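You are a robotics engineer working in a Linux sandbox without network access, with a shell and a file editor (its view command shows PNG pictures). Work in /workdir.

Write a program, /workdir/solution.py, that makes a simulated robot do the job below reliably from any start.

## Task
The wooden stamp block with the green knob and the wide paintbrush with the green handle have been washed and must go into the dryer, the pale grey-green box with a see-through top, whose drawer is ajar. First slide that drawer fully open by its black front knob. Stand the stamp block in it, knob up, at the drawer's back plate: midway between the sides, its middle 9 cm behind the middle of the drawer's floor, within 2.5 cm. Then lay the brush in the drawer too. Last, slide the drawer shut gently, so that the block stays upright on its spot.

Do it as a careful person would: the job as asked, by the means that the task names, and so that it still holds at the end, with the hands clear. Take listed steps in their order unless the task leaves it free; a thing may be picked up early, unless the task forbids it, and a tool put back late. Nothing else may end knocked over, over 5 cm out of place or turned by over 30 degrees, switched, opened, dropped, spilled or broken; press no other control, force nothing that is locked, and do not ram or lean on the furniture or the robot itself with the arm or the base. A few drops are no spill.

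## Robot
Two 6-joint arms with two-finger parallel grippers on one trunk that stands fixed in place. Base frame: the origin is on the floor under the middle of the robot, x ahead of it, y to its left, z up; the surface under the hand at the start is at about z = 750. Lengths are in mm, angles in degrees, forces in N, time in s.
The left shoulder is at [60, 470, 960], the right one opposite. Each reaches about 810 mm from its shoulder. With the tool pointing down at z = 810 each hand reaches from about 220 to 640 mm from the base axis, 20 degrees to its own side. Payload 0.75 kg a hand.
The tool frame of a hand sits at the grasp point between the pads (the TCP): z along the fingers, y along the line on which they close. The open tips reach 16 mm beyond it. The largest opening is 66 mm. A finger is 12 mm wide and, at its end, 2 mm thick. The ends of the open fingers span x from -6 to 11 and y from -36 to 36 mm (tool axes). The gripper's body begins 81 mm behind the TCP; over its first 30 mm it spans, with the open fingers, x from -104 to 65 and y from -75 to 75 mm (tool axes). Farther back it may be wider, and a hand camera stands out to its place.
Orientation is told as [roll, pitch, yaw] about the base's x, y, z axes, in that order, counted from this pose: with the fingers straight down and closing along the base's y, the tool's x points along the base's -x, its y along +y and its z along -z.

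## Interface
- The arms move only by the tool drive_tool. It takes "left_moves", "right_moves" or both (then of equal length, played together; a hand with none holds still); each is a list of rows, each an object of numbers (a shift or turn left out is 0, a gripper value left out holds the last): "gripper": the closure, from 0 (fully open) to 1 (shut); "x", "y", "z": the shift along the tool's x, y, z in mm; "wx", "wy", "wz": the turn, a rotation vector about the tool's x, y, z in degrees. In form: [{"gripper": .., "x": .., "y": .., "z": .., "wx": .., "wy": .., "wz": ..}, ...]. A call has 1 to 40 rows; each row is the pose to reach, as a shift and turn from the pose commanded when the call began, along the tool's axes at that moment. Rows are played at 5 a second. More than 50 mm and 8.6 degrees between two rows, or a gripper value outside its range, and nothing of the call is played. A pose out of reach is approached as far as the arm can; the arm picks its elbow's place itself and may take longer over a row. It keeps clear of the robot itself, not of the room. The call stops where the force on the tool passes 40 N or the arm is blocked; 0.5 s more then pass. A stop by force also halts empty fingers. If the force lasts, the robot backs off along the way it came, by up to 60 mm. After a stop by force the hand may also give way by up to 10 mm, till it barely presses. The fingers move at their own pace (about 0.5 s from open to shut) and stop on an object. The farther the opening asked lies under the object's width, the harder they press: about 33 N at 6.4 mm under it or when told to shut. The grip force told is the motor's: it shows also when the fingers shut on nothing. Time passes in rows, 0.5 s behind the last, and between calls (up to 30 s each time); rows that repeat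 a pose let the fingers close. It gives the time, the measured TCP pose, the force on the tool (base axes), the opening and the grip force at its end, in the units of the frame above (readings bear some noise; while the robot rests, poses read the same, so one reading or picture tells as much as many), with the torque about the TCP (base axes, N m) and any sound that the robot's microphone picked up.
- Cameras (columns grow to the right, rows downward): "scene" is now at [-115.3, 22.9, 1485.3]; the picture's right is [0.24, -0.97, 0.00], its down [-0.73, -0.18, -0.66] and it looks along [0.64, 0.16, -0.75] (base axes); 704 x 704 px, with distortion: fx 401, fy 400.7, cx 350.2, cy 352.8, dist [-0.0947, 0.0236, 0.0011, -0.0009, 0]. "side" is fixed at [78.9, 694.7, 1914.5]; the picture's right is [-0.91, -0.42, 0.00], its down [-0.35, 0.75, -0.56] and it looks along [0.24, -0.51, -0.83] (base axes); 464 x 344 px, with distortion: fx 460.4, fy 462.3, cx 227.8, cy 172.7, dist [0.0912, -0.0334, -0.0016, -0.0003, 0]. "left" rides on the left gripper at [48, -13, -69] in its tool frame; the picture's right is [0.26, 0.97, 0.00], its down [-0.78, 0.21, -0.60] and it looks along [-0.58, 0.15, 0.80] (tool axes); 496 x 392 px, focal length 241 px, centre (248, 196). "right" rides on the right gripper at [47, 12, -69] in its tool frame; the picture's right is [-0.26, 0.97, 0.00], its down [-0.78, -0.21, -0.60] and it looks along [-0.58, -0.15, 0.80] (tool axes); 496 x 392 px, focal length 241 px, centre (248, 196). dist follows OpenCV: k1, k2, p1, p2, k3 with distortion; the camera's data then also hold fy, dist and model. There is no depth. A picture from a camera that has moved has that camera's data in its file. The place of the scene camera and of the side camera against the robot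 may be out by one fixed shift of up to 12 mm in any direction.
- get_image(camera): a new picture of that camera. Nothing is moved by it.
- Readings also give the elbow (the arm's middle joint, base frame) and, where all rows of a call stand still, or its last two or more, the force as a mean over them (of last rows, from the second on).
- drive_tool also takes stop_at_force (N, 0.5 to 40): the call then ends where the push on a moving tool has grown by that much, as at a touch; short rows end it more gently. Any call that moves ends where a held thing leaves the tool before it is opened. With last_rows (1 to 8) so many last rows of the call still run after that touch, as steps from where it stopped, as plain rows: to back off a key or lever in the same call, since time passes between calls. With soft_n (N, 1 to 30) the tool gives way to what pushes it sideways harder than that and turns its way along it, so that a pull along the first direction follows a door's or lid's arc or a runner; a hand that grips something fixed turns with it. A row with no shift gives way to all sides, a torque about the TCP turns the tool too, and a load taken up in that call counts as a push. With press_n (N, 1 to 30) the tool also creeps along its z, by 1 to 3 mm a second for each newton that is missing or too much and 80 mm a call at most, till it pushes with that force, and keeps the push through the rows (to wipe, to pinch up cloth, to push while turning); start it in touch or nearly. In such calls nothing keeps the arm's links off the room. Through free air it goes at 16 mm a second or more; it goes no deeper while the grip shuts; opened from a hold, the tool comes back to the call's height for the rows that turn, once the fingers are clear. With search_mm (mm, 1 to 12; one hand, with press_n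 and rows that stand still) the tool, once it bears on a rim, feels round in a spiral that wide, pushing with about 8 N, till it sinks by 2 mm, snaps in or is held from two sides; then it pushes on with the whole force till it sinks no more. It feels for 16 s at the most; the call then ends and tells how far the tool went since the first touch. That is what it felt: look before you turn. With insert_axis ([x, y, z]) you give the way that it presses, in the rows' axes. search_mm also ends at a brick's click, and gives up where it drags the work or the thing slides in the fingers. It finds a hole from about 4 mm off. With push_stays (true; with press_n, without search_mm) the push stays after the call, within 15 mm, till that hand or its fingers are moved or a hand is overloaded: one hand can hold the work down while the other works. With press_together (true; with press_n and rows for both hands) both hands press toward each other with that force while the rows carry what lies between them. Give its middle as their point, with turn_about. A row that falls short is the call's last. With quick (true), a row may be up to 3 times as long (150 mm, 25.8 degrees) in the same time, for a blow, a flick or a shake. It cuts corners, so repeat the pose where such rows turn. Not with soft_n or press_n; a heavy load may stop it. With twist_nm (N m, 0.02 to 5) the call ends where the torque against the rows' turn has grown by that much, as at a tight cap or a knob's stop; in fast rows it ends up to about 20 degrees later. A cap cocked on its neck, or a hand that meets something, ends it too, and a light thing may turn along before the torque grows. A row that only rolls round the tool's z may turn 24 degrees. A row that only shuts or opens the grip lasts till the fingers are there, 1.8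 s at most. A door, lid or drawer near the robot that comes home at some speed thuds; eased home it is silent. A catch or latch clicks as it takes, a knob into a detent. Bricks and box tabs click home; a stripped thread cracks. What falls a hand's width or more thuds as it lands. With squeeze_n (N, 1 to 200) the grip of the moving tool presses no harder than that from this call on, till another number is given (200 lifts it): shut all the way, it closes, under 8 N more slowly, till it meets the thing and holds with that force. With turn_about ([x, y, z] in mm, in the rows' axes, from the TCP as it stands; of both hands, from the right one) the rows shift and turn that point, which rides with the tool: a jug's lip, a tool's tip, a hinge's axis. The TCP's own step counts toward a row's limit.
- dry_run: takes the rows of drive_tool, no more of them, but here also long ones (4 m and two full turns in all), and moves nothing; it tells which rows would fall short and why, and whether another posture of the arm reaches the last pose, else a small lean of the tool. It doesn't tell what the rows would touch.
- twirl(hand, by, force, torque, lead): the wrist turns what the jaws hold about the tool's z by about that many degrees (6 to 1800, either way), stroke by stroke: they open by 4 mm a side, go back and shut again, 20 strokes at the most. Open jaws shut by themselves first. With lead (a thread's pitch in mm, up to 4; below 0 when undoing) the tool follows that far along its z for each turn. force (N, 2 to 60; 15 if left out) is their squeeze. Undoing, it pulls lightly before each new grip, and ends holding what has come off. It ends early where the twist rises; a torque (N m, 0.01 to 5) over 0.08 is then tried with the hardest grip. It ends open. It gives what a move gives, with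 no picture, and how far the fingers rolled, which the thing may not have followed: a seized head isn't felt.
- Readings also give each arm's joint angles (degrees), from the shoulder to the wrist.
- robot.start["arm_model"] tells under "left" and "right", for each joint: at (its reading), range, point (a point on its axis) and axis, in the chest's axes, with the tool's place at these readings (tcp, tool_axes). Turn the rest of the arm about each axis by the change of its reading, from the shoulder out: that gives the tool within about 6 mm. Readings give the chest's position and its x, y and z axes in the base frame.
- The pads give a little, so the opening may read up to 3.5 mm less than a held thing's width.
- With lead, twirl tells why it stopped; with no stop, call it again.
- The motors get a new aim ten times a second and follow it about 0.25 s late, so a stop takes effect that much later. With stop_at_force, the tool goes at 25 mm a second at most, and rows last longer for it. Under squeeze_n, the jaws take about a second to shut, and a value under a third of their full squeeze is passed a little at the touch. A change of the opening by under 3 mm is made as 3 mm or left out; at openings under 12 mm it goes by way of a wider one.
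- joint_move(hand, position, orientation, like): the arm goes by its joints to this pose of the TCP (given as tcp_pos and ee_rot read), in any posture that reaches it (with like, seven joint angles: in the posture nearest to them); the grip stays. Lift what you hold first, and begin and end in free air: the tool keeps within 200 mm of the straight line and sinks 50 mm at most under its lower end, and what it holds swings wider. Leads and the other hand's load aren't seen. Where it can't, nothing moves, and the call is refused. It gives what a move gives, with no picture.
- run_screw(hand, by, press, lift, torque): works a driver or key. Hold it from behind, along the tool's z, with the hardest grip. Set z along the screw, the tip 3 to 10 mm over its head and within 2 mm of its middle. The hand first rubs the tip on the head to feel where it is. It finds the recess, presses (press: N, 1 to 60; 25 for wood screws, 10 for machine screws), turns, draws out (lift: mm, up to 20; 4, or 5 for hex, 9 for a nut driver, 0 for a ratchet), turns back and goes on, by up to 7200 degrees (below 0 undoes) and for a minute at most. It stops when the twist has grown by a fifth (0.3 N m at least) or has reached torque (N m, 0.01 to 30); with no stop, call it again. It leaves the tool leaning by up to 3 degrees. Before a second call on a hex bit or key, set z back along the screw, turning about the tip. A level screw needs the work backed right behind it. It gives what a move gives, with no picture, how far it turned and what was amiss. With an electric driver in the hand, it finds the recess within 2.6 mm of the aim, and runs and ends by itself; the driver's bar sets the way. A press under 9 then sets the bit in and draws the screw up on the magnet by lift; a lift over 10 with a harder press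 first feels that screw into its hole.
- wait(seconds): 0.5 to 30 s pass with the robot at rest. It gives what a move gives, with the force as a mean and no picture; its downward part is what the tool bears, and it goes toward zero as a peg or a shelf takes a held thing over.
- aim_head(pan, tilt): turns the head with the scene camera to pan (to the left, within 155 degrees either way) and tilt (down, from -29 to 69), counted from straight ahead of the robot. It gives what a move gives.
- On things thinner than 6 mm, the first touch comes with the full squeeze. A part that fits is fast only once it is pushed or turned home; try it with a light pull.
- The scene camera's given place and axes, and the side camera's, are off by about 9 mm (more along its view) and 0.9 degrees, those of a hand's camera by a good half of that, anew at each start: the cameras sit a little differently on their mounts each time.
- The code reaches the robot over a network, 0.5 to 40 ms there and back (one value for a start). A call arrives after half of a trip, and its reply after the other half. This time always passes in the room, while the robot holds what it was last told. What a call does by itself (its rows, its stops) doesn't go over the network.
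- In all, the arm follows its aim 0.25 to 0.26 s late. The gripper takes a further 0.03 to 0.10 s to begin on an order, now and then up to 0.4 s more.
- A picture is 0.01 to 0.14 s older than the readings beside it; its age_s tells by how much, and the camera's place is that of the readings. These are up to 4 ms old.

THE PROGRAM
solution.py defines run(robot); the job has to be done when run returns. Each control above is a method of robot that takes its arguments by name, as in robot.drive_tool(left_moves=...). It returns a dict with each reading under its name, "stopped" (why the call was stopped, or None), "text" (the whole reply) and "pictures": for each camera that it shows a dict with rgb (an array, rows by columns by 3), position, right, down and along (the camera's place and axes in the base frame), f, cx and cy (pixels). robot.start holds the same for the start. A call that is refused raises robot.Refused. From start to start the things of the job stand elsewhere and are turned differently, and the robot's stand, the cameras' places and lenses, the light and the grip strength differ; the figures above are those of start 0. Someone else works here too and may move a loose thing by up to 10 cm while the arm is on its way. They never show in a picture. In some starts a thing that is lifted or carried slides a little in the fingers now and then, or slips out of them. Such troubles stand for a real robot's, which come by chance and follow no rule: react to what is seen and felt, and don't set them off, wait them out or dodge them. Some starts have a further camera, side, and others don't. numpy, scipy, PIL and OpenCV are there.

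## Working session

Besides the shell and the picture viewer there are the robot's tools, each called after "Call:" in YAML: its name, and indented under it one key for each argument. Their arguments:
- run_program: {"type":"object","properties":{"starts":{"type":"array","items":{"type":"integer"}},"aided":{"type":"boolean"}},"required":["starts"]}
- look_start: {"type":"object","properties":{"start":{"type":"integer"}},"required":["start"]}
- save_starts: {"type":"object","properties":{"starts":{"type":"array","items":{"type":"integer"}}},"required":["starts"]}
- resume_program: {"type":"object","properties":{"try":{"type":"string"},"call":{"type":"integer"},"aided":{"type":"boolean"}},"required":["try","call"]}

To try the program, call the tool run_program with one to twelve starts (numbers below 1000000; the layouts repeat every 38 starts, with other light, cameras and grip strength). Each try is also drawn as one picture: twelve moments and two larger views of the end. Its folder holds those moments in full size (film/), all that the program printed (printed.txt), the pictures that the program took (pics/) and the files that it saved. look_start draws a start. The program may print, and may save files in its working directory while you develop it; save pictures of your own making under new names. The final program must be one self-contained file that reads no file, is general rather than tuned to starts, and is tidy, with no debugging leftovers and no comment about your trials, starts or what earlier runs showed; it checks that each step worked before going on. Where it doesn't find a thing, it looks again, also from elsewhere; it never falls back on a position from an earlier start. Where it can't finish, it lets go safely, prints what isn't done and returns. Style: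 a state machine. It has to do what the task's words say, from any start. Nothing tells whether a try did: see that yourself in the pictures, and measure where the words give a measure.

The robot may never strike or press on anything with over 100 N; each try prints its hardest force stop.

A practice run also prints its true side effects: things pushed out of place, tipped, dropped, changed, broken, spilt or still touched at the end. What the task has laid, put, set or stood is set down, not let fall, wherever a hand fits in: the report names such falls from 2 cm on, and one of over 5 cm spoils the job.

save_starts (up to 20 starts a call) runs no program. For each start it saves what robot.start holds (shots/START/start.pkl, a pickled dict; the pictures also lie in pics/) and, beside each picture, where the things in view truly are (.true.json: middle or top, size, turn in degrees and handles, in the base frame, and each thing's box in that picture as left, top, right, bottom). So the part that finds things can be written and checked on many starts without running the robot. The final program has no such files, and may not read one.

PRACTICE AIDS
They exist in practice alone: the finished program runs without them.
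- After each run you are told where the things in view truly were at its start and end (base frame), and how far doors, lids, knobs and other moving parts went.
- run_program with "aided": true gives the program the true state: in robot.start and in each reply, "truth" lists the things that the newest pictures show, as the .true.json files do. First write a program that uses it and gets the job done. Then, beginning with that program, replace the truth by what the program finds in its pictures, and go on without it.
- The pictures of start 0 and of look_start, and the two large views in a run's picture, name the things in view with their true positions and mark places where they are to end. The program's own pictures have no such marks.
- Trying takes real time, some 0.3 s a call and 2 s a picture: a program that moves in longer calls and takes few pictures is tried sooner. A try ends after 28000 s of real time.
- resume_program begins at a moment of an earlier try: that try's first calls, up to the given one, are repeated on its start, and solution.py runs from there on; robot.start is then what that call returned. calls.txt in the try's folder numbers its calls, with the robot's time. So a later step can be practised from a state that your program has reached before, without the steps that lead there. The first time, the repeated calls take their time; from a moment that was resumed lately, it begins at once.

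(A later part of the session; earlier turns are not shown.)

```bash
cd /workdir && cat src/c_dryer.py src/d_things.py
```

```text
# ---------------------------------------------------------------- pictures

class View:
    """A picture with its lens and the camera's pose (x right, y down, z along)."""

    def __init__(self, picture, arm=None):
        self.rgb, self.arm = picture["rgb"], arm
        self.smooth = cv2.GaussianBlur(self.rgb.astype(np.float32), (0, 0), 0.8)
        self.focal = np.array([picture["f"], picture.get("fy", picture["f"])])
        self.centre = np.array([picture["cx"], picture["cy"]]) - 0.5
        self.dist = np.array(picture.get("dist", np.zeros(5)), float)
        self.told = camera_pose(picture["position"], picture["right"], picture["along"])
        self.pose = self.told
        self.clear = np.ones(self.rgb.shape[:2], np.uint8)
        if arm:
            self.read, self.width = arm.read, arm.width

    def hide_fingers(self):
        for finger in finger_edges(self.width, (0, 35, 70, 95)):
            finger[2, 3] = finger[2, 2]
            outline = cv2.convexHull(self.project(finger.reshape(-1, 3), self.arm.mount)
                                     .round().astype(np.int32))
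            cv2.fillConvexPoly(self.clear, outline, 0)
            cv2.polylines(self.clear, [outline], True, 0, 7)

    def without(self, solids):
        """This view with what lies behind the solids, each a convex set of points, left out."""
        view = copy.copy(self)
        view.clear = self.clear.copy()
        for points in solids:
            ahead = points[apply(inverse(self.pose), points)[:, 2] > 10]
            if len(ahead) > 2:
                outline = cv2.convexHull(self.project(ahead).round().astype(np.int32))
                cv2.fillConvexPoly(view.clear, outline, 0)
        return view

    def project(self, points, pose=None):
        local = apply(inverse(self.pose if pose is None else pose), points)
        flat = np.clip(local[..., :2] / np.maximum(local[..., 2:], 1), -20, 20)
        r2 = np.minimum((flat ** 2).sum(-1, keepdims=True), 3)
        k1, k2, p1, p2 = self.dist[:4]
        skew = np.array([p2, p1])
        flat = flat * (1 + k1 * r2 + k2 * r2 * r2 + 2 * (flat @ skew)[..., None]) + skew * r2
        return flat * self.focal + self.centre

    def rays(self, pixels):
        flat = (np.array(pixels, float).reshape(-1, 1, 2) - self.centre) / self.focal
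        flat = cv2.undistortPoints(flat, np.eye(3), self.dist)[:, 0]
        return unit(np.c_[flat, np.ones(len(flat))]) @ self.pose[:3, :3].T

    def on_level(self, pixels, z):
        rays, eye = self.rays(pixels), self.pose[:3, 3]
        return eye + rays * (z - eye[2]) / np.minimum(rays[:, 2:], -0.01)

    def shows(self, pixels):
        """Which pixels lie in the picture and clear of the hand's own fingers."""
        size = np.array(self.clear.shape[::-1])
        index = np.clip(np.round(pixels), 0, size - 1).astype(int)
        inside = ((pixels > 2) & (pixels < size - 3)).all(-1)
        return inside & (self.clear[index[..., 1], index[..., 0]] > 0)


def sample(image, pixels):
    return map_coordinates(image, [pixels[..., 1], pixels[..., 0]], order=1, mode="nearest")


@dataclass
class Edges:
    """Points on a model's edges, the edges' directions, and the way to their brighter side."""
    points: np.ndarray
    along: np.ndarray
    brighter: np.ndarray

    @classmethod
    def of(cls, lines):
        parts = [(np.linspace(a, b, count), np.tile(unit(np.subtract(b, a)), (count, 1)),
                  np.tile(brighter, (count, 1))) for a, b, brighter, count in lines]
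        return cls(*(np.vstack(column) for column in zip(*parts)))

    def draw(self, view, pose):
        """The points' pixels, and the edges' normals there, toward the brighter side."""
        pixels = view.project(self.points, pose)
        normals = unit(view.project(self.points + self.along, pose) - pixels)[:, ::-1] * (-1, 1)
        toward = view.project(self.points + self.brighter, pose) - pixels
        return pixels, normals * np.sign((normals * toward).sum(1))[:, None]

    def match(self, view, image, pose, reach, least):
        """Per point: whether a step in brightness lies within reach, where, and its normal."""
        pixels, normals = self.draw(view, pose)
        steps = np.arange(-reach - 1, reach + 1.01, 0.5)
        profile = sample(image, pixels[:, None] + normals[:, None] * steps[:, None])
        steps = steps[2:-2]
        rise = (profile[:, 4:] - profile[:, :-4]) / (profile.max(1)[:, None] + 25)
        rise *= 1 - 0.4 * (steps / reach) ** 2
        rows, best = np.arange(len(rise)), np.clip(rise.argmax(1), 1, len(steps) - 2)
        before, peak, after = (rise[rows, best + k] for k in (-1, 0, 1))
        fine = np.clip((before - after) / np.minimum(before - 2 * peak + after, -1e-9) / 2, -1, 1)
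        return peak > least, pixels + normals * (steps[best] + fine / 2)[:, None], normals


# ---------------------------------------------------------------- the dryer
# The dryer's frame lies on the desk under the middle of the housing's front:
# x points into the housing, y to its left.

DESK_Z = 750.0
DRAWER_TRAVEL = 205.0
KNOB = np.array([-23.5, 0.0, 58.0])
KNOB_RADIUS = 12.0
PLATE_FRONT, PLATE_BACK, PLATE_HALF, PLATE_LOW, PLATE_TOP = -6.8, -1.0, 134.2, 9.6, 102.0
HOUSING_DEPTH, HOUSING_HALF, HOUSING_TOP = 270.0, 135.0, 104.0
WINDOW_FRONT, WINDOW_BACK, WINDOW_HALF = 21.0, 199.3, 114.1
PLATE_POINTS = 88


def dryer_edges(opening, eye):
    """The pale front plate's outline, then the edges of the housing's top, seen from eye."""
    front, back, top = PLATE_FRONT - opening, PLATE_BACK - opening, HOUSING_TOP
    end = PLATE_HALF - 6
    lines = [((front, -end, PLATE_LOW), (front, end, PLATE_LOW), UP, 30),
             ((back, -end, PLATE_TOP), (back, end, PLATE_TOP), -UP, 30)]
    for side in (1, -1):
        x, y = back if eye[1] * side > PLATE_HALF else front, side * PLATE_HALF
        lines.append(((x, y, PLATE_LOW + 6), (x, y, PLATE_TOP - 6), (0, -side, 0), 14))
    for side in (1, -1):
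        y = side * WINDOW_HALF
        lines.append(((WINDOW_FRONT + 6, y, top), (WINDOW_BACK - 6, y, top), (0, side, 0), 14))
        if eye[1] * side < HOUSING_HALF:
            y = side * HOUSING_HALF
            lines.append(((6, y, top), (HOUSING_DEPTH - 6, y, top), (0, -side, 0), 14))
    for x, z, brighter in ((0, PLATE_TOP, UP), (WINDOW_FRONT, top, (-1, 0, 0)),
                           (WINDOW_BACK, top, (1, 0, 0)), (HOUSING_DEPTH, top, (-1, 0, 0))):
        lines.append(((x, 6 - WINDOW_HALF, z), (x, WINDOW_HALF - 6, z), brighter, 14))
    return Edges.of(lines)


def match_dryer(view, pose, opening, reach):
    """Matches the dryer's edges for a camera at pose in the dryer's frame."""
    eye = pose[:3, 3]
    edges = dryer_edges(opening, eye)
    found, pixels, normals = edges.match(view, view.smooth[..., 2], pose, reach, 0.04)
    on_plate = np.arange(len(found)) < PLATE_POINTS
    part = (-opening - 3 - eye[0]) / (edges.points[:, 0] - eye[0] + 1e-9)
    crossing = eye + (edges.points - eye) * part[:, None]
    hidden = (~on_plate & (part > 0) & (part < 1) & (np.abs(crossing[:, 1]) < PLATE_HALF)
              & (crossing[:, 2] < PLATE_TOP + 5))
    shown = view.shows(view.project(edges.points, pose)) & ~hidden
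    use = found & shown
    return edges.points[use], pixels[use], normals[use], on_plate[use], shown.sum()


@dataclass
class Sighting:
    """The dryer as one picture shows it."""
    view: View
    pose: np.ndarray      # the camera in the dryer's frame
    opening: float
    weight: np.ndarray    # whitens a gap from that pose
    plate_hits: int
    housing_hits: int
    share: float          # of the edge points in sight, those that fit


def fit_dryer(view, guess, opening, doubt, reaches, start=np.zeros(7)):
    """Fits the camera's pose and the drawer's opening; doubt is (mm, degrees, mm of opening)."""
    spread, x = np.repeat(doubt, (3, 3, 1)), start
    for reach in reaches:
        points, pixels, normals, on_plate, shown = match_dryer(
            view, guess @ nudge(x[:6]), opening + x[6], reach)
        if len(points) < 30:
            return None
        points[on_plate, 0] += x[6]

        def residuals(x):
            moved = points - np.outer(on_plate, (x[6], 0, 0))
            misses = view.project(moved, guess @ nudge(x[:6])) - pixels
            return (misses * normals).sum(1), x / spread

        x, misfits, information = solve(residuals, x, reach / 4, 3)
    hits = np.abs(misfits) < 0.8
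    slack = np.diag(np.repeat((1.2, 0.15), 3) ** 2)
    weight = np.linalg.cholesky(np.linalg.inv(2 * np.linalg.inv(information)[:6, :6] + slack)).T
    return Sighting(view, guess @ nudge(x[:6]), opening + x[6], weight,
                    hits[on_plate].sum(), hits[~on_plate].sum(), hits.sum() / shown)


def dark_spots(view, radius):
    """Pixels at which a dark disc of that radius lies on a pale ground, the clearest first."""
    size = int(radius * 2.2) + 1
    distance = np.hypot(*np.mgrid[-size:size + 1, -size:size + 1]) / radius
    disc, ring = (distance < 0.75) * 1.0, ((distance > 1.4) & (distance < 2.1)) * 1.0
    score = (cv2.filter2D(view.smooth[..., 2], -1, ring / ring.sum())
             - 1.4 * cv2.filter2D(view.smooth.max(2), -1, disc / disc.sum())) * view.clear
    peaks = np.argwhere((score == cv2.dilate(score, np.ones((size, size)))) & (score > 5))
    return peaks[np.argsort(-score[tuple(peaks.T)])][:, ::-1].astype(float)


def best_sighting(sightings):
    good = [s for s in sightings
            if s and s.plate_hits >= 35 and s.housing_hits >= 20 and s.share > 0.55]
    return max(good, key=lambda s: s.plate_hits + s.housing_hits, default=None)


def search_dryer(view):
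    """Looks all over a picture from the head for the black knob within the dryer's edges."""
    spots = dark_spots(view, KNOB_RADIUS * view.focal[0] / 950)
    knobs = view.on_level(spots, DESK_Z + KNOB[2]) if len(spots) else []
    trials = []
    for knob in [knob for knob in knobs if np.hypot(*knob[:2]) < 1100][:8]:
        facing = heading(knob - view.pose[:3, 3])
        for yaw, opening in itertools.product(facing + np.arange(-72, 73, 4), range(10, 210, 20)):
            dryer = shift(*knob) @ turn("z", yaw) @ shift(*(-KNOB + (opening, 0, 0)))
            guess = inverse(dryer) @ view.pose
            trials.append((len(match_dryer(view, guess, opening, 2.5)[0]), guess, opening))
    trials.sort(key=lambda trial: -trial[0])
    return best_sighting(fit_dryer(view, guess, opening, (30, 3, 30), (6, 4, 3, 2, 2))
                         for _, guess, opening in trials[:12])


def sight_dryer(view, dryer, opening, opening_doubt=3.0):
    """Finds the dryer in a picture whose camera may be several degrees off."""
    guess = inverse(dryer) @ view.pose
    knob = apply(inverse(guess), KNOB - (opening, 0, 0))
    starts = [np.zeros(7)]
    spots = dark_spots(view, KNOB_RADIUS * view.focal[0] / np.linalg.norm(knob))
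    rays = view.rays(spots) @ view.pose[:3, :3] if len(spots) else []
    for ray in [ray for ray in rays if ray @ unit(knob) > np.cos(np.radians(16))][:2]:
        onto = np.degrees(np.cross(ray, unit(knob)))
        for roll, nearer in itertools.product((0, -5, 5), (0, -18, 18)):
            starts.append(np.r_[unit(knob) * nearer, onto + unit(knob) * roll, 0])
    return best_sighting(fit_dryer(view, guess, opening, (20, 6, opening_doubt),
                                   (9, 6, 4, 3, 2.5), start) for start in starts)


# ---------------------------------------------------------------- self-calibration

def fit_mount(views):
    """The hand camera's pose on the tool, from the open fingers: they stay dark in all views."""
    view, nominal = views[0], camera_pose(*HAND_CAMERAS[views[0].arm.side])
    brightest = np.max([other.smooth.max(2) for other in views], axis=0)
    lines = []
    for side, finger in zip((1, -1), finger_edges(view.width, (0, 3, 35, 50))):
        tip = np.linspace(finger[0, 0], finger[1, 0], 6)
        lines += [(finger[0, 1], finger[0, 3], (-1, 0, 0), 16), (tip[1], tip[4], UP, 6),
                  (finger[2, 1], finger[2, 2], (0, side, 0), 12)]
    edges = Edges.of(lines)

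    def contrast(step):
        pixels, normals = edges.draw(view, nominal @ shift(*step))
        return np.log((sample(brightest, pixels + 5 * normals) + 20)
                      / (sample(brightest, pixels - 5 * normals) + 20)).mean()

    x = np.r_[max(itertools.product(np.arange(-17.5, 18, 2.5), repeat=3), key=contrast), 0, 0, 0]
    for reach in (8, 5, 3):
        found, pixels, normals = edges.match(view, brightest, nominal @ nudge(x), reach, 0.1)

        def residuals(x):
            misses = view.project(edges.points, nominal @ nudge(x)) - pixels
            return 2 * (misses * normals).sum(1)[found], x / (8, 8, 8, 0.35, 0.35, 0.35)

        x, misfits, _ = solve(residuals, x, reach / 2)
    if (np.abs(misfits) < 1.5).sum() < 0.75 * len(found):
        raise Setback("the hand camera does not show its fingers clearly")
    return nominal @ nudge(x)


class Survey:
    """Ties the arms, the cameras and the dryer together from all sightings of the dryer.

    Its values: the dryer's place and yaw, the head camera's error, and per arm the joints'
    offsets and what is left of the hand camera's error.
    """

    ARM_PARTS = {"left": slice(10, 22), "right": slice(22, 34)}
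    SPREAD = np.r_[50, 50, 1.5, 10, 9, 9, 9, 0.6, 0.6, 0.6,
                   np.tile([0.8, 0.8, 1.0, 2.5, 2.5, 2.5, 0.5, 0.5, 0.5, 0.25, 0.25, 0.25], 2)]

    def __init__(self, arms):
        self.arms, self.sightings = arms, []
        self.origin = np.eye(4)
        self.values = np.zeros(len(self.SPREAD))

    def dryer(self, values=None):
        x, y, z, yaw = (self.values if values is None else values)[:4]
        return self.origin @ shift(x, y, z) @ turn("z", yaw)

    def camera(self, view, values=None):
        values = self.values if values is None else values
        if not view.arm:
            return view.told @ nudge(values[4:10])
        errors = values[self.ARM_PARTS[view.arm.side]]
        return view.arm.forward(view.read + errors[:6]) @ view.arm.mount @ nudge(errors[6:])

    def add(self, sighting):
        if not self.sightings:
            seen = sighting.view.pose @ inverse(sighting.pose)
            self.origin = shift(*seen[:2, 3], DESK_Z) @ turn("z", heading(seen[:3, 0]))
        self.sightings.append(sighting)

        def residuals(values):
            back = inverse(self.dryer(values))
            misfits = [s.weight @ gap(s.pose, back @ self.camera(s.view, values))
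                       for s in self.sightings]
            return np.concatenate(misfits), values / self.SPREAD

        self.values = solve(residuals, solve(residuals, self.values, rounds=2)[0], 2.5, 2)[0]
        for side, arm in self.arms.items():
            arm.offsets = self.values[self.ARM_PARTS[side]][:6]
# ---------------------------------------------------------------- the stamp and the brush
# A thing's frame lies where it is gripped, with z along its green part.

@dataclass(eq=False)
class Shape:
    name: str
    rings: tuple   # the green part as (z, radius)
    boxes: tuple   # the whole thing as (low, high)
    rests: tuple   # its poses at rest on a level at the origin, the proper one first
    width: float   # where it is gripped

    def __post_init__(self):
        around = np.radians(np.arange(0, 360, 18))
        self.ring_points = np.array([[(r * np.cos(a), r * np.sin(a), z) for a in around]
                                     for z, r in self.rings])
        self.points = np.vstack([box_points(low, high, 15) for low, high in self.boxes])


def box_points(low, high, step):
    axes = [np.linspace(a, b, 2 + int((b - a) / step)) for a, b in zip(low, high)]
    points = np.array(list(itertools.product(*axes)))
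    return points[((points == low) | (points == high)).any(1)]


STAMP_GRIP_HEIGHT = 55.5
STAMP = Shape("stamp", rings=((-36.5, 7.3), (-21.5, 6.2), (0, 13), (11, 8.3)),
              boxes=(((-14, -30, -STAMP_GRIP_HEIGHT), (14, 30, -36.5)),
                     ((-11, -11, -36.5), (11, 11, 10.5))),
              rests=(shift(z=STAMP_GRIP_HEIGHT), shift(z=12.5) @ turn("y", 92.4),
                     shift(z=11.3) @ turn("y", 116) @ turn("z", 90)), width=25)
BRUSH = Shape("brush", rings=((-108, 3), (-45, 4.9), (8, 6), (35, 5)),
              boxes=(((-5, -5, -108), (5, 5, 76)),),
              rests=(shift(z=5.8) @ turn("y", 88.6),), width=12)

DRAWER_KNOB = Shape("drawer's knob", rings=((-17, 5.5), (-7, 4.7), (-5.5, 8.5), (-2.5, 12),
                                            (2, 12), (5.5, 9.5)),
                    boxes=(((-12, -12, -17), (12, 12, 6)),), rests=(), width=24)


FAINT_STEP, GREEN_W = 0.025, 0.8


def green_mask(view):
    """Plainly green pixels, with the dark ones that adjoin them: rims, necks and specks."""
    colours = view.smooth + 6
    greys = colours[np.ptp(colours, axis=2) < 0.22 * colours.max(2)]
    red, green, blue = np.moveaxis(colours / np.median(greys / greys[:, :1], axis=0), 2, 0)
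    ground = cv2.morphologyEx(cv2.medianBlur(view.rgb[..., 0], 5), cv2.MORPH_CLOSE, np.ones((61, 61)))
    dark = (red < 0.67 * ground) & (green > 0.72 * red) & (green > 1.07 * blue)
    plain = (green > 1.08 * red) & (green > 0.57 * (red + blue)) & (red < 110)
    faint = dark & (green > 0.545 * (red + blue))
    mask = binary_dilation((plain if view.arm else plain | faint) & (view.clear > 0),
                           iterations=14 if view.arm else 6, mask=dark & (view.clear > 0))
    mask = cv2.morphologyEx(mask.astype(np.uint8), cv2.MORPH_CLOSE, np.ones((5, 5)))
    return binary_fill_holes(mask) * view.clear


def silhouette(view, shape, pose):
    """The green part drawn into a window of the picture: the window and its cover, 0 to 1."""
    pixels = view.project(apply(pose, shape.ring_points))
    size = np.array(view.clear.shape[::-1])
    low = np.clip(pixels.min((0, 1)) - 7, 0, size - 1).astype(int)
    high = np.clip(pixels.max((0, 1)) + 8, low + 1, size).astype(int)
    cover = np.zeros((high - low)[::-1] * 2, np.uint8)
    for pair in zip(pixels, pixels[1:]):
        corners = ((np.vstack(pair) - low + 0.25) * 32).astype(np.int32)
        cv2.fillConvexPoly(cover, cv2.convexHull(corners), 255, cv2.LINE_AA, 4)
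    cover = cv2.resize(cover, tuple((high - low).tolist()), interpolation=cv2.INTER_AREA)
    return np.s_[low[1]:high[1], low[0]:high[0]], cover / 255


def best_cover(view, worth, shape, pose_of, steps, start=0.0):
    """The x for which the rings at pose_of(x) cover the most worth."""
    def loss(x):
        window, cover = silhouette(view, shape, pose_of(x))
        return -(cover * worth[window]).sum()

    simplex = start + np.vstack([np.zeros(len(steps)), np.diag(steps)])
    return minimize(loss, simplex[0], method="Nelder-Mead",
                    options={"initial_simplex": simplex, "xatol": 0.2, "fatol": 1}).x


def outline_worth(view, image, blur):
    """Summed over a patch: the length of its outline along which the image rises inward."""
    image = cv2.GaussianBlur(image, (0, 0), blur)
    slopes = np.array(np.gradient(image))
    inward = slopes / np.sqrt((slopes ** 2).sum(0) + (FAINT_STEP / blur) ** 2) * view.clear
    return -np.gradient(inward[0], axis=0) - np.gradient(inward[1], axis=1)


class Fitter:
    """Fits shapes to the patches of a mask, then to the edges of an image that is high on them."""

    def __init__(self, view, mask, image):
        self.view, self.mask = view, mask
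        self.area = (2.0 * mask - 1) * view.clear
        self.coarse, self.fine = (outline_worth(view, image, blur) for blur in (3.0, 1.0))

    def fit(self, shape, pose_of, steps):
        """The best pose_of(x), and the share of its outline that the picture bears out."""
        view, steps = self.view, np.array(steps, float)
        x = best_cover(view, self.area + 6 * self.coarse, shape, pose_of, steps)
        pose = pose_of(best_cover(view, self.fine + self.area / 20, shape, pose_of, steps / 4, x))
        window, cover = silhouette(view, shape, pose)
        if view.shows(view.project(apply(pose, shape.ring_points))).mean() < 0.45:
            return pose, 0.0
        length = (np.hypot(*np.gradient(cover)) * view.clear[window]).sum()
        filled = (cover * self.mask[window]).sum() / ((cover * view.clear[window]).sum() + 1)
        return pose, (cover * self.fine[window]).sum() / (length + 1) * min(1, filled / 0.4)


def standing(pose):
    return pose[2, 2] > 0.9


def alike(pose, other):
    """Whether two sightings put a thing in the same place."""
    x, y, z = apply(inverse(pose), other[:3, 3])
    return np.hypot(x, y) < 8 and abs(z) < 15 and pose[:3, 2] @ other[:3, 2] > 0.985


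def rough_poses(view, mask, shape, level_at):
    """Poses at rest that would put a thing's green part on a patch of the mask.

    level_at(point) gives the height of what lies under a point, or None outside the work area.
    """
    count, labels = cv2.connectedComponents(cv2.dilate(mask, np.ones((5, 5))))
    for label, rest in itertools.product(range(1, count), shape.rests):
        pixels = np.argwhere((labels == label) & (mask > 0))[:, ::-1]
        middle = apply(rest, shape.ring_points.mean((0, 1)))
        level = level_at(view.on_level(pixels.mean(0), DESK_Z + middle[2])[0])
        if level is None or len(pixels) < 15:
            continue
        points = view.on_level(pixels, level + middle[2])[:, :2]
        spread, axes = np.linalg.eigh(np.cov(points.T))
        if 0.05 < np.sqrt(spread[1]) / np.ptp(shape.ring_points[..., 2]) < 1.5:
            for yaw in heading(axes[:, 1]) + np.array([0] if standing(rest) else [0, 180]):
                yield shift(*points.mean(0), level) @ turn("z", yaw) @ shift(-middle[0]) @ rest


def spot_things(view, shape, level_at, expected=()):
    """All poses that a picture suggests for a thing, as (grade, pose), the best first."""
    red, green, _ = np.moveaxis(np.log(view.rgb + np.float32(12)), 2, 0)
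    fitter, found = Fitter(view, green_mask(view), GREEN_W * green - red), []
    for start in [*rough_poses(view, fitter.mask, shape, level_at), *expected]:
        pivot = (shift(*apply(start, shape.ring_points.mean((0, 1))))
                 @ turn("z", heading(start[:3, 2])))
        rest = inverse(pivot) @ start
        pose, grade = fitter.fit(shape, lambda x: pivot @ shift(*x[:2]) @ turn("z", x[2:].sum()) @ rest,
                                 (5, 5) if standing(start) else (8, 3, 4))
        found.append((grade + 0.05 * standing(pose), pose))
    return sorted(found, key=lambda entry: -entry[0])


def turn_block(view, pose):
    """Turns a standing stamp's pose till its block's outline lies on a change of colour."""
    corners = box_points(*STAMP.boxes[0], np.inf)
    hidden = cv2.dilate(green_mask(view), np.ones((9, 9))) | (1 - view.clear)

    def contrast(yaw):
        outline = cv2.convexHull(view.project(apply(pose @ turn("z", yaw), corners))
                                 .astype(np.float32))[:, 0]
        sides = np.roll(outline, -1, 0) - outline
        pixels = outline + sides * np.linspace(0.1, 0.9, 12)[:, None, None]
        across = 2.5 * unit(sides)[:, ::-1] * (-1, 1)
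        steps = [np.log((sample(colour, pixels + across) + 15) / (sample(colour, pixels - across) + 15))
                 for colour in np.moveaxis(view.smooth, 2, 0)]
        weights = np.linalg.norm(sides, axis=1) * (sample(hidden, pixels) == 0)
        change = np.abs(steps[2] - steps[0]) + 0.3 * np.abs(steps[1])
        return (change * weights).sum() / (weights.sum() + 1)

    return pose @ turn("z", max(np.arange(-90, 90, 1.5), key=contrast))


def spot_knob(view, dryer):
    """Where the drawer's knob is, in the dryer's frame; None if the picture does not show it."""
    brightness = view.smooth.max(2)
    ground = cv2.morphologyEx(brightness, cv2.MORPH_CLOSE, np.ones((71, 71)))
    mask = (brightness < 0.55 * ground) & (view.smooth[..., 2] > 0.7 * view.smooth[..., 0])
    mask = binary_fill_holes(mask & (view.clear > 0))
    openings = np.arange(-5, DRAWER_TRAVEL + 8, 4)

    def pose_of(opening, aside=0.0):
        return dryer @ shift(*KNOB) @ shift(-opening, aside) @ turn("y", -90)

    def covered(opening):
        window, cover = silhouette(view, DRAWER_KNOB, pose_of(opening))
        return (cover * (2.0 * mask[window] - 1) * view.clear[window]).sum()

    start = max(openings, key=covered)
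    pose, grade = Fitter(view, mask, -np.log(brightness + 12)).fit(
        DRAWER_KNOB, lambda x: pose_of(start + x[0], x[1]), (3, 3))
    return apply(inverse(dryer), pose[:3, 3]) if grade > 0.6 else None
```

```bash
cd /workdir && cat src/e_room.py src/f_work.py
```

```text
# ---------------------------------------------------------------- planning

DECK_FRONT, DECK_TOP = 180.0, 834.0
TRAY_FLOOR, TRAY_RIM, TRAY_HALF, TRAY_MIDDLE, TRAY_BACK = 17.0, 27.0, 122.0, 107.0, 213.0
CEILING = 94.0
CLUTTER_HEIGHT = 50.0     # only fingers at work come nearer to the desk
STAND_OFF, LAST_LOOK = 75.0, 38.0
HOVER = 70.0
TRAVEL_ROOM = 30.0
PAD_MIDDLE = 3.4
JAW_MARGIN = 20.0
HAND_BODY = np.vstack([box_points(low, high, 26) for low, high in (
    ((-104, -75, -111), (65, 75, -81)),     # gripper
    ((35, -35, -90), (65, 35, -55)),        # camera
    ((-50, -50, -235), (50, 50, -111)))])   # wrist


@functools.cache
def hand_points(width):
    return np.vstack([finger_edges(width, np.arange(0, 98, 6)).reshape(-1, 3), HAND_BODY])


def clearance(points, boxes):
    """How far the nearest point lies outside the boxes, each (frame, low, high)."""
    least = np.inf
    for frame, low, high in boxes:
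        local = apply(inverse(frame), points)
        outside = np.maximum(low - local, local - high)
        least = min(least, (np.linalg.norm(np.maximum(outside, 0), axis=1)
                            + np.minimum(outside.max(1), 0)).min())
    return least


def deck_and_plate(dryer, opening):
    return [(np.eye(4), (-300, -900, DESK_Z - 50), (DECK_FRONT, 900, DECK_TOP)),
            (dryer, (PLATE_FRONT - opening, -PLATE_HALF, 0),
             (PLATE_BACK - opening, PLATE_HALF, PLATE_TOP))]


def fixed_boxes(dryer, opening):
    """The robot's deck, the dryer with its drawer, and all that lies behind its window."""
    front, back = PLATE_BACK - opening, TRAY_BACK - DRAWER_TRAVEL
    return deck_and_plate(dryer, opening) + [
        (dryer, (0, -HOUSING_HALF, CEILING), (HOUSING_DEPTH, HOUSING_HALF, HOUSING_TOP)),
        (dryer, (back, -HOUSING_HALF, 0), (HOUSING_DEPTH, HOUSING_HALF, CEILING)),
        (dryer, (WINDOW_BACK, -2000, 0), (2000, 2000, 2000)),
        (dryer, (front, TRAY_HALF, 0), (1, PLATE_HALF, TRAY_RIM)),
        (dryer, (front, -PLATE_HALF, 0), (1, -TRAY_HALF, TRAY_RIM))]


def strain(arm, pose):
    """A cost that grows as the arm nears full stretch or a joint's end; inf out of reach."""
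    span = np.linalg.norm(apply(pose, (0, 0, -WRIST_TO_TCP)) - arm.shoulder)
    spare = arm.spare(pose) if span < 585 else 0
    if spare < 2:
        return np.inf
    return max(0, span - 530) ** 2 / 300 + max(0, 14 - spare) ** 2 / 20


def hand_cost(arm, pose, width, boxes):
    """The strain, and a cost for coming near to anything; inf for a clash."""
    cost = strain(arm, pose)
    if cost == np.inf:
        return cost
    room = min(clearance(apply(pose, hand_points(width)), boxes),
               apply(pose, HAND_BODY)[:, 2].min() - DESK_Z - CLUTTER_HEIGHT + 10)
    return cost + max(0, 13 - room) ** 2 / 15 + 8 * max(0, 4 - room) if room > -4 else np.inf


def cheapest(options, count=1):
    """Of tuples that begin with a cost, the cheapest possible ones."""
    return sorted((option for option in options if option[0] < np.inf), key=lambda o: o[0])[:count]


def aimed(arm, target, distance, yaw, lean, spin=0.0):
    """The hand's pose whose camera sees the target from that far, just past the fingertips."""
    pose = hand_pose((0, 0, 0), yaw, lean) @ turn("z", spin)
    seen = apply(pose @ arm.mount, unit(np.array([0, -0.36, 1])) * distance)
    return shift(*(target - seen)) @ pose


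def grasps(shape, pose, level):
    """Ways to hold a thing at rest on that level, as (cost, hand's pose in the thing's frame)."""
    yaws, places = heading(pose[:3, 2]) + np.array([0, 180]), [0]
    if standing(pose):
        yaws, leans = heading(pose[:3, 0]) + np.arange(0, 360, 15), range(0, 51, 10)
        styles = [(0, -5)] + [(tilt, 4) for tilt in (0, -15, 15, -30, 30)]
    elif shape is STAMP:
        leans, styles = range(-60, 61, 10), [(0, 4)]
    else:
        leans, styles = range(-30, 41, 10), [(tilt, 4) for tilt in (0, -15, 15, -28, 28)]
        places = (0, 25, -30, -55)
    tips = finger_edges(shape.width + JAW_MARGIN * (shape is STAMP), [0]).reshape(-1, 3)
    for yaw, lean, (tilt, depth), place in itertools.product(yaws, leans, styles, places):
        hand = (shift(*apply(pose, (0, 0, place))) @ turn("z", yaw) @ turn("x", tilt)
                @ hand_pose((0, 0, 0), 0, lean) @ shift(-PAD_MIDDLE, 0, depth))
        too_low = max(0, level + 0.5 - apply(hand, tips)[:, 2].min())
        cost = (lean / 30) ** 2 + (tilt / (12 if shape is STAMP else 7)) ** 2 + (place / 16) ** 2
        yield cost + (4 - depth) / 2, inverse(pose) @ hand @ shift(z=too_low / hand[2, 2])


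def as_carried(shape, grasp):
    """The grasp as it counts for setting down: the brush's round handle may have rolled."""
    return turn("z", -wrap(heading(grasp[:3, 1]) - 90, 180)) @ grasp if shape is BRUSH else grasp


def way_out(shape, pose, boxes):
    """The least level shift after which a thing can be lifted straight up."""
    column = np.vstack([apply(raised(pose, z), shape.points) for z in np.linspace(15, HOVER, 5)])
    for distance in (0, 15, 30, 45, 60):
        steps = [turn("z", way)[:3, 0] * distance for way in range(0, 360 if distance else 1, 15)]
        step = max(steps, key=lambda step: clearance(column + step, boxes))
        if clearance(column + step, boxes) > 10:
            return step
    return np.zeros(3)


def site_cost(arm, shape, pose, grasp, step, boxes):
    """The cost of taking a thing from a place, or putting it there, with the ways in and out."""
    hand = pose @ grasp
    cost = hand_cost(arm, hand, shape.width + JAW_MARGIN, boxes)
    if cost < np.inf:
        cost += (strain(arm, hand @ shift(z=-STAND_OFF))
                 + hand_cost(arm, shift(*step) @ raised(hand, HOVER), shape.width, boxes)) / 3
    return cost


@dataclass
class Move:
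    """A thing's way from where it lies to a goal."""
    arm: Arm
    shape: Shape
    grasp: np.ndarray
    goal: np.ndarray
# ---------------------------------------------------------------- the workplace

STAMP_BEHIND_MIDDLE, STAMP_AIM, STAMP_SLACK = 90.0, 85.0, 16.0
FREE_DESK = ((-430, -420), (-140, 115))   # corners, in the dryer's frame, of where to put things by


class Bench:
    """What is known of the workplace, and the robot's ways of looking and moving in it."""

    def __init__(self, robot):
        self.robot = robot
        self.arms = {side: Arm(robot, side) for side in ("left", "right")}
        self.survey = Survey(self.arms)
        self.main = None          # the arm that works at the drawer
        self.opening = None
        self.poses = {}           # by shape, where last seen or put
        self.held = None          # the Move under way
        self.templates = {}       # by calibrated arm, a view with open fingers

    @property
    def dryer(self):
        return self.survey.dryer()

    def local(self, points):
        return apply(inverse(self.dryer), points)

    def boxes(self, without=None, opening=None):
        if not self.survey.sightings:
            return []
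        boxes = fixed_boxes(self.dryer, self.opening if opening is None else opening)
        return boxes + [(pose, *box) for shape, pose in self.poses.items() if shape is not without
                        for box in shape.boxes]

    def level_at(self, point):
        """The height of the tray or the desk under a point; None outside the work area."""
        along, across, _ = self.local(point)
        if abs(across) < PLATE_HALF and -self.opening < along < TRAY_BACK - self.opening + 15:
            return self.dryer[2, 3] + TRAY_FLOOR
        return self.dryer[2, 3] if along < 20 and across < 200 and np.hypot(*point[:2]) < 800 else None

    # ---- moving

    def travel(self, arm, target, pace=35.0):
        """Moves through free air, in as low an arc as keeps clear."""
        if not arm.aim_known:
            arm.renew_aim()
        points, boxes = hand_points(round(arm.width)), self.boxes()
        if self.held and self.held.arm is arm:
            points = np.vstack([points, apply(inverse(self.held.grasp), self.held.shape.points)])
        boxes.append((np.eye(4), (-2000, -2000, 0), (2000, 2000, DESK_Z + CLUTTER_HEIGHT - 20)))

        def is_clear(rise, drop, hop):
            ends = raised(arm.pose, rise), raised(target, drop)
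            if arm.spare(ends[1]) < 0 or (rise and arm.spare(ends[0]) < 0):
                return False
            hands = [arm.pose, *map(arm.forward, arc(*map(arm.joints_for, ends), hop,
                                                     np.r_[0, eased(40)])), target]
            room = np.array([clearance(apply(hand, points), boxes) for hand in hands])
            gone, left = (np.linalg.norm(np.array(hands)[:, :3, 3] - hand[:3, 3], axis=1)
                          for hand in (arm.pose, target))
            near_ends = np.minimum(room[0] + gone / 8, room[-1] + left / 8) - 4
            return (room >= np.minimum(near_ends, TRAVEL_ROOM)).all()

        ways = itertools.product((0, 35, 70), (0, 35), (0, 3, 6, 10, 15, 22))
        for rise, drop, hop in sorted(ways, key=lambda way: np.dot(way, (1, 1, 5))):
            if is_clear(rise, drop, hop):
                break
        else:
            raise Setback(f"there is no clear way for the {arm.side} hand")
        if rise:
            arm.line(raised(arm.pose, rise), 16)
        arm.sweep(raised(target, drop), hop, pace)
        if drop:
            arm.line(target, 16)

    def park(self, arm):
        rest = hand_pose(arm.shoulder + (190, -arm.mirror * 50, 110), 0)
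        if np.linalg.norm(arm.pose[:3, 3] - rest[:3, 3]) > 40:
            self.travel(arm, rest)

    def take_turn(self, arm):
        """Gets the other arm out of the way, and this one ready."""
        for other in self.arms.values():
            if other is not arm:
                self.park(other)
        if arm not in self.templates:
            self.calibrate(arm)

    def back_off(self, arm, distance=STAND_OFF):
        arm.line(arm.pose @ shift(z=-distance), 16)
        arm.grip(FULL_OPENING)

    # ---- looking

    def look(self, arm=None):
        camera = arm.side if arm else "scene"
        view = View(self.robot.get_image(camera=camera)["pictures"][camera], arm)
        view.pose = self.survey.camera(view)
        if arm in self.templates:
            view.hide_fingers()
        return view

    def head_views(self):
        """Pictures from the head: as it stands, then turned elsewhere."""
        yield self.look()
        for pan, tilt in ((5, 52), (30, 45), (-20, 50)):
            self.robot.aim_head(pan=pan, tilt=tilt)
            yield self.look()

    def calibrate(self, arm):
        """Looks at the dryer from postures as unlike as may be, to learn the arm's errors."""
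        knob, facing = apply(self.dryer, KNOB - (self.opening, 0, 0)), heading(self.dryer[:3, 0])
        poses = []
        for distance in (280, 340, 400, 470, 550):
            options = [aimed(arm, knob, distance, facing + yaw, lean, spin) for yaw, lean, spin in
                       itertools.product((0, -20, 20, -40, 40, 60), (25, 10, 40, 50), (0, -20, 20))]
            poses += [pose for pose in options if strain(arm, pose) < 4 and pose[2, 3] > DESK_Z + 150
                      and clearance(apply(pose, hand_points(FULL_OPENING)), self.boxes()) > 50]
            if len(poses) > 24 and distance > 300:
                break
        if not poses:
            raise Setback(f"the {arm.side} hand cannot get a view of the dryer")
        unlike = np.linalg.norm([arm.joints_for(pose) - arm.joints for pose in poses], axis=1)
        index, unlike, views, seen = unlike.argmin(), np.inf, [], 0
        while seen < 4 or len(views) < 5:
            if len(views) > 10:
                raise Setback(f"the {arm.side} camera does not make out the dryer")
            self.travel(arm, poses[index])
            views.append(self.look(arm))
            unlike = np.minimum(unlike, np.linalg.norm(
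                [arm.joints_for(pose) - arm.joints for pose in poses], axis=1))
            index = unlike.argmax()
            if len(views) == 5:
                arm.mount = fit_mount(views)
            for view in views if len(views) == 5 else views[5:][-1:]:
                view.hide_fingers()
                view.pose = self.survey.camera(view)
                sighting = sight_dryer(view, self.dryer, self.opening, 3 if seen else 8)
                if sighting:
                    self.survey.add(sighting)
                    self.opening += (sighting.opening - self.opening) / (seen + 1)
                    seen += 1
        self.templates[arm] = views[0]

    def viewpoints(self, arm, points, count):
        """Poses of the hand whose camera shows the points well, from different sides."""
        template, middle, options = self.templates[arm], points.mean(0), []
        blockers, boxes = fixed_boxes(self.dryer, self.opening), self.boxes()
        for distance, yaw, lean in itertools.product((190, 250, 320), range(0, 360, 20),
                                                     (-15, 0, 15, 30, 45)):
            pose = aimed(arm, middle, distance, yaw, lean)
            cost = strain(arm, pose)
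            if cost < np.inf:
                camera = pose @ arm.mount
                sight = np.linspace(middle + 25 * unit(camera[:3, 3] - middle), camera[:3, 3], 40)
                cost += (distance / 60 + (lean / 20) ** 2 + max(0, 12 - clearance(sight, blockers))
                         + np.linalg.norm(arm.joints_for(pose) - arm.joints) / 60
                         + 12 * (1 - template.shows(template.project(points, camera)).mean()))
                options.append((cost, pose))
        chosen = []
        for _, pose in cheapest(options, len(options)):
            body = apply(pose, hand_points(FULL_OPENING))
            if (all(np.linalg.norm(gap(pose, other)[3:]) > 35 for other in chosen)
                    and body[:, 2].min() > DESK_Z + CLUTTER_HEIGHT + 25 and clearance(body, boxes) > 25):
                chosen.append(pose)
            if len(chosen) == count:
                break
        return chosen

    def sightings(self, view, shape, expected=()):
        """The thing's possible poses, leaving out what the deck and the front plate hide."""
        deck, plate = deck_and_plate(self.dryer, self.opening)
        top = self.dryer[2, 3] + apply(shape.rests[0], shape.points)[:, 2].max()
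        solids = [apply(frame, box_points(low, high, 25)) for frame, low, high in (deck, plate)]
        view = view.without([np.maximum(points, (-np.inf, -np.inf, top)) for points in solids])
        return spot_things(view, shape, self.level_at, expected)

    def spot(self, view, shape, earlier):
        """Notes the thing's pose if a hand's picture shows it clearly, or as an earlier one did.

        Less clear sightings are added to the earlier ones.
        """
        found = self.sightings(view, shape, earlier[-3:])
        backed = [(grade + 0.33 * any(alike(pose, other) for other in earlier), pose)
                  for grade, pose in found]
        earlier += [pose for grade, pose in found[:1] if grade > 0.4]
        grade, pose = max(backed, key=lambda entry: entry[0], default=(0, None))
        if grade < 0.78:
            return False
        if standing(pose):
            pose = turn_block(view, pose)
            if pose[:3, 0] @ self.poses.get(shape, pose)[:3, 0] < 0:
                pose = pose @ turn("z", 180)
        self.poses[shape] = pose
        return True

    def shift_drawer(self, opening):
        """Notes how far the drawer is open, and moves what lies in it along."""
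        opening = np.clip(opening, 0, DRAWER_TRAVEL)
        for shape, pose in self.poses.items():
            if self.level_at(pose[:3, 3]) not in (None, self.dryer[2, 3]):
                self.poses[shape] = shift(*self.dryer[:3, 0] * (self.opening - opening)) @ pose
        self.opening = opening

    def on_knob(self, opening):
        return self.dryer @ shift(*KNOB) @ shift(-opening)

    def measure_opening(self):
        knob = spot_knob(self.look(self.main), self.dryer)
        if knob is None:
            raise Setback("the hand camera does not show the drawer's knob")
        self.shift_drawer(KNOB[0] - knob[0])

    def face_knob(self, hold):
        """Brings the hand before the knob, and sees how far the drawer is open."""
        self.take_turn(self.main)
        self.travel(self.main, self.on_knob(self.opening) @ hold @ shift(z=-STAND_OFF))
        self.measure_opening()

    def guesses(self, shape):
        """Places worth a close look: where the thing was, what the head sees, then all over."""
        if shape in self.poses:
            yield apply(self.poses[shape], shape.points)
        self.park(self.main)
        for view in itertools.islice(self.head_views(), 2):
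            for grade, pose in self.sightings(view, shape)[:1]:
                if grade > 0.2:
                    yield apply(pose, shape.points)
        for along, across in itertools.product((-330, -110), (30, -170, -370)):
            yield apply(self.dryer @ shift(along, across), box_points((-90, -90, 0), (90, 90, 1), 45))

    def find(self, shape):
        """Gets a close view of a thing, and gives its pose."""
        self.take_turn(self.main)
        earlier = [self.poses[shape]] if shape in self.poses else []
        for points in self.guesses(shape):
            for pose in self.viewpoints(self.main, points, 2):
                self.travel(self.main, pose)
                if self.spot(self.look(self.main), shape, earlier):
                    return self.poses[shape]
        self.poses.pop(shape, None)
        raise Setback(f"the {shape.name} is not to be found")

    # ---- where things belong

    def tray(self):
        """The middle of the floor of the fully open drawer."""
        return self.dryer @ shift(TRAY_MIDDLE - DRAWER_TRAVEL, 0, TRAY_FLOOR)

    def goals(self, shape):
        """The thing's poses in the open drawer, as (cost, pose)."""
        if shape is STAMP:
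            return [(abs(skew) / 5, self.tray() @ shift(STAMP_AIM - abs(skew) / 2)
                     @ turn("z", yaw + skew) @ STAMP.rests[0])
                    for yaw in (0, 180) for skew in (0, -12, 12)]
        stamp = self.tray() @ shift(STAMP_AIM) @ STAMP.rests[0]
        boxes = fixed_boxes(self.dryer, DRAWER_TRAVEL) + [(stamp, *box) for box in STAMP.boxes]
        goals = []
        for along, across, yaw in itertools.product((-40, -15, 0), (0, -45, 45), range(0, 360, 15)):
            pose = self.tray() @ shift(along, across) @ turn("z", yaw) @ shift(16) @ BRUSH.rests[0]
            room = clearance(apply(pose, BRUSH.points), boxes)
            if room > 14:
                goals.append((max(0, 28 - room) ** 2 / 50, pose))
        return goals

    def in_place(self, shape):
        pose = inverse(self.tray()) @ self.poses[shape]
        if shape is STAMP:
            return standing(pose) and np.hypot(pose[0, 3] - STAMP_BEHIND_MIDDLE, pose[1, 3]) < STAMP_SLACK
        return (np.abs(apply(pose, shape.points)[:, :2]) < (TRAY_BACK - TRAY_MIDDLE + 3, TRAY_HALF + 3)).all()

    def in_drawers_way(self, shape, pose, margin):
        """Whether a thing on the desk lies where the drawer or the hand on its knob will go."""
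        if self.opening > DRAWER_TRAVEL - 10 or self.local(pose[:3, 3])[0] > -self.opening:
            return False
        front = PLATE_FRONT - DRAWER_TRAVEL
        way = [(self.dryer, (front, -PLATE_HALF, -20), (0, PLATE_HALF, 200))]
        if shape is STAMP:
            way.append((self.dryer, (front - 35, -35, -20), (0, 35, 200)))
        return clearance(apply(pose, shape.points), way) < margin

    def free_spots(self, shape):
        """Poses on bare desk, as (cost, pose), that are out of the way of everything."""
        self.park(self.main)
        view, boxes, spots = self.look(), self.boxes(shape), []
        red, green, blue = np.moveaxis(view.smooth + 6, 2, 0)
        odd = ((blue > 0.55 * red) | (green > 0.8 * red)) & (view.smooth.max(2) > 75)
        odd = cv2.morphologyEx(odd.astype(np.uint8), cv2.MORPH_OPEN, np.ones((7, 7)))
        low, high = np.array(FREE_DESK)
        for along, across, yaw in itertools.product(range(low[0], high[0], 30), range(low[1], high[1], 30),
                                                    range(0, 360 if shape is BRUSH else 180, 30)):
            pose = self.dryer @ shift(along, across) @ turn("z", yaw) @ shape.rests[0]
            points = apply(pose, shape.points)
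            flat = self.local(points)[:, :2]
            if ((flat < low) | (flat > high)).any() or self.in_drawers_way(shape, pose, 25):
                continue
            room = min(clearance(points, boxes), points[:, 0].min() - DECK_FRONT)
            near = np.vstack([points * (1, 1, 0) + (x, y, DESK_Z) for x in (-20, 20) for y in (-20, 20)])
            if room > 25 and self.level_at(pose[:3, 3]) == self.dryer[2, 3] and not sample(odd, view.project(near)).any():
                edge = min((flat - low).min(), (high - flat).min())
                spots.append((max(0, 60 - room) / 20 + max(0, 30 - edge) / 20, pose))
        return spots

    # ---- choosing how to move a thing

    def pick_options(self, arm, shape, pose, boxes, count):
        step = way_out(shape, pose, boxes)
        return cheapest(((cost + site_cost(arm, shape, pose, grasp, step, boxes), grasp)
                         for cost, grasp in grasps(shape, pose, self.level_at(pose[:3, 3]))), count)

    def best_goal(self, arm, shape, picks, goals, boxes):
        """The cheapest (cost, Move) from the ways to pick a thing up and the goals."""
        rough = cheapest(((pick_cost + goal_cost + strain(arm, goal @ carried), pick_cost + goal_cost, grasp, goal)
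                          for pick_cost, grasp in picks for carried in [as_carried(shape, grasp)] for goal_cost, goal in goals), 2000)
        best, steps = (np.inf, None), {}
        for least, cost, grasp, goal in rough:
            if least >= best[0]:
                break
            if id(goal) not in steps:
                steps[id(goal)] = way_out(shape, goal, boxes)
            cost += site_cost(arm, shape, goal, as_carried(shape, grasp), steps[id(goal)], boxes)
            if cost < best[0]:
                best = cost, Move(arm, shape, grasp, goal)
        return best

    def plan_direct(self, shape):
        boxes = self.boxes(shape)
        picks = self.pick_options(self.main, shape, self.poses[shape], boxes, 300 if shape is STAMP else 30)
        return self.best_goal(self.main, shape, picks, self.goals(shape), boxes)

    def plan_aside(self, shape):
        """The cheapest (cost, Move) to a free spot, counting the way on from there."""
        later, goals = self.boxes(shape, DRAWER_TRAVEL), self.goals(shape)
        onward = cheapest(((cost + self.best_goal(self.main, shape, [(0, grasp)], goals, later)[0], grasp)
                           for cost, grasp in cheapest(grasps(shape, shape.rests[0], 0), 400 if shape is STAMP else 30)), 10)
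        spots = cheapest(((self.best_goal(self.main, shape, onward, [spot], later)[0], spot[1])
                          for spot in self.free_spots(shape)), 400)
        boxes, plans = self.boxes(shape), []
        for arm in self.arms.values():
            picks = self.pick_options(arm, shape, self.poses[shape], boxes, 16)
            cost, move = self.best_goal(arm, shape, picks, spots, boxes)
            plans.append((cost + 2 * (arm is not self.main), move))
        return min(plans, key=lambda plan: plan[0])

    def plan(self, shape):
        """Straight into the drawer if that is easy enough, else by way of a free spot."""
        direct = self.plan_direct(shape)
        cost, move = direct
        if cost > 9:
            aside = self.plan_aside(shape)
            cost, move = aside if aside[0] + 5 < cost else direct
        if not move:
            raise Setback(f"no hand can take the {shape.name} where it lies")
        return move

    def knob_hold(self, opening):
        """The hand's pose on the knob, in the knob's frame, that serves from here to that opening."""
        options = []
        for lean, roll in itertools.product(range(15, 60, 5), range(-50, 51, 10)):
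            hold = turn("x", roll) @ hand_pose((0, 0, 0), 0, lean) @ shift(-PAD_MIDDLE, 0, -2)
            cost = ((lean - 28) / 15) ** 2 + (roll / 25) ** 2
            for place in np.linspace(self.opening, opening, 3):
                pose = self.on_knob(place) @ hold
                things = [box for box in self.boxes(opening=place) if self.local(box[0][:3, 3])[2] < 15
                          or self.level_at(box[0][:3, 3]) == self.dryer[2, 3]]
                cost += (hand_cost(self.main, pose, DRAWER_KNOB.width + JAW_MARGIN, things)
                         + strain(self.main, pose @ shift(z=-STAND_OFF)) / 3)
            options.append((cost, hold))
        if not cheapest(options):
            raise Setback("the hand cannot work the drawer's knob")
        return cheapest(options)[0][1]
```

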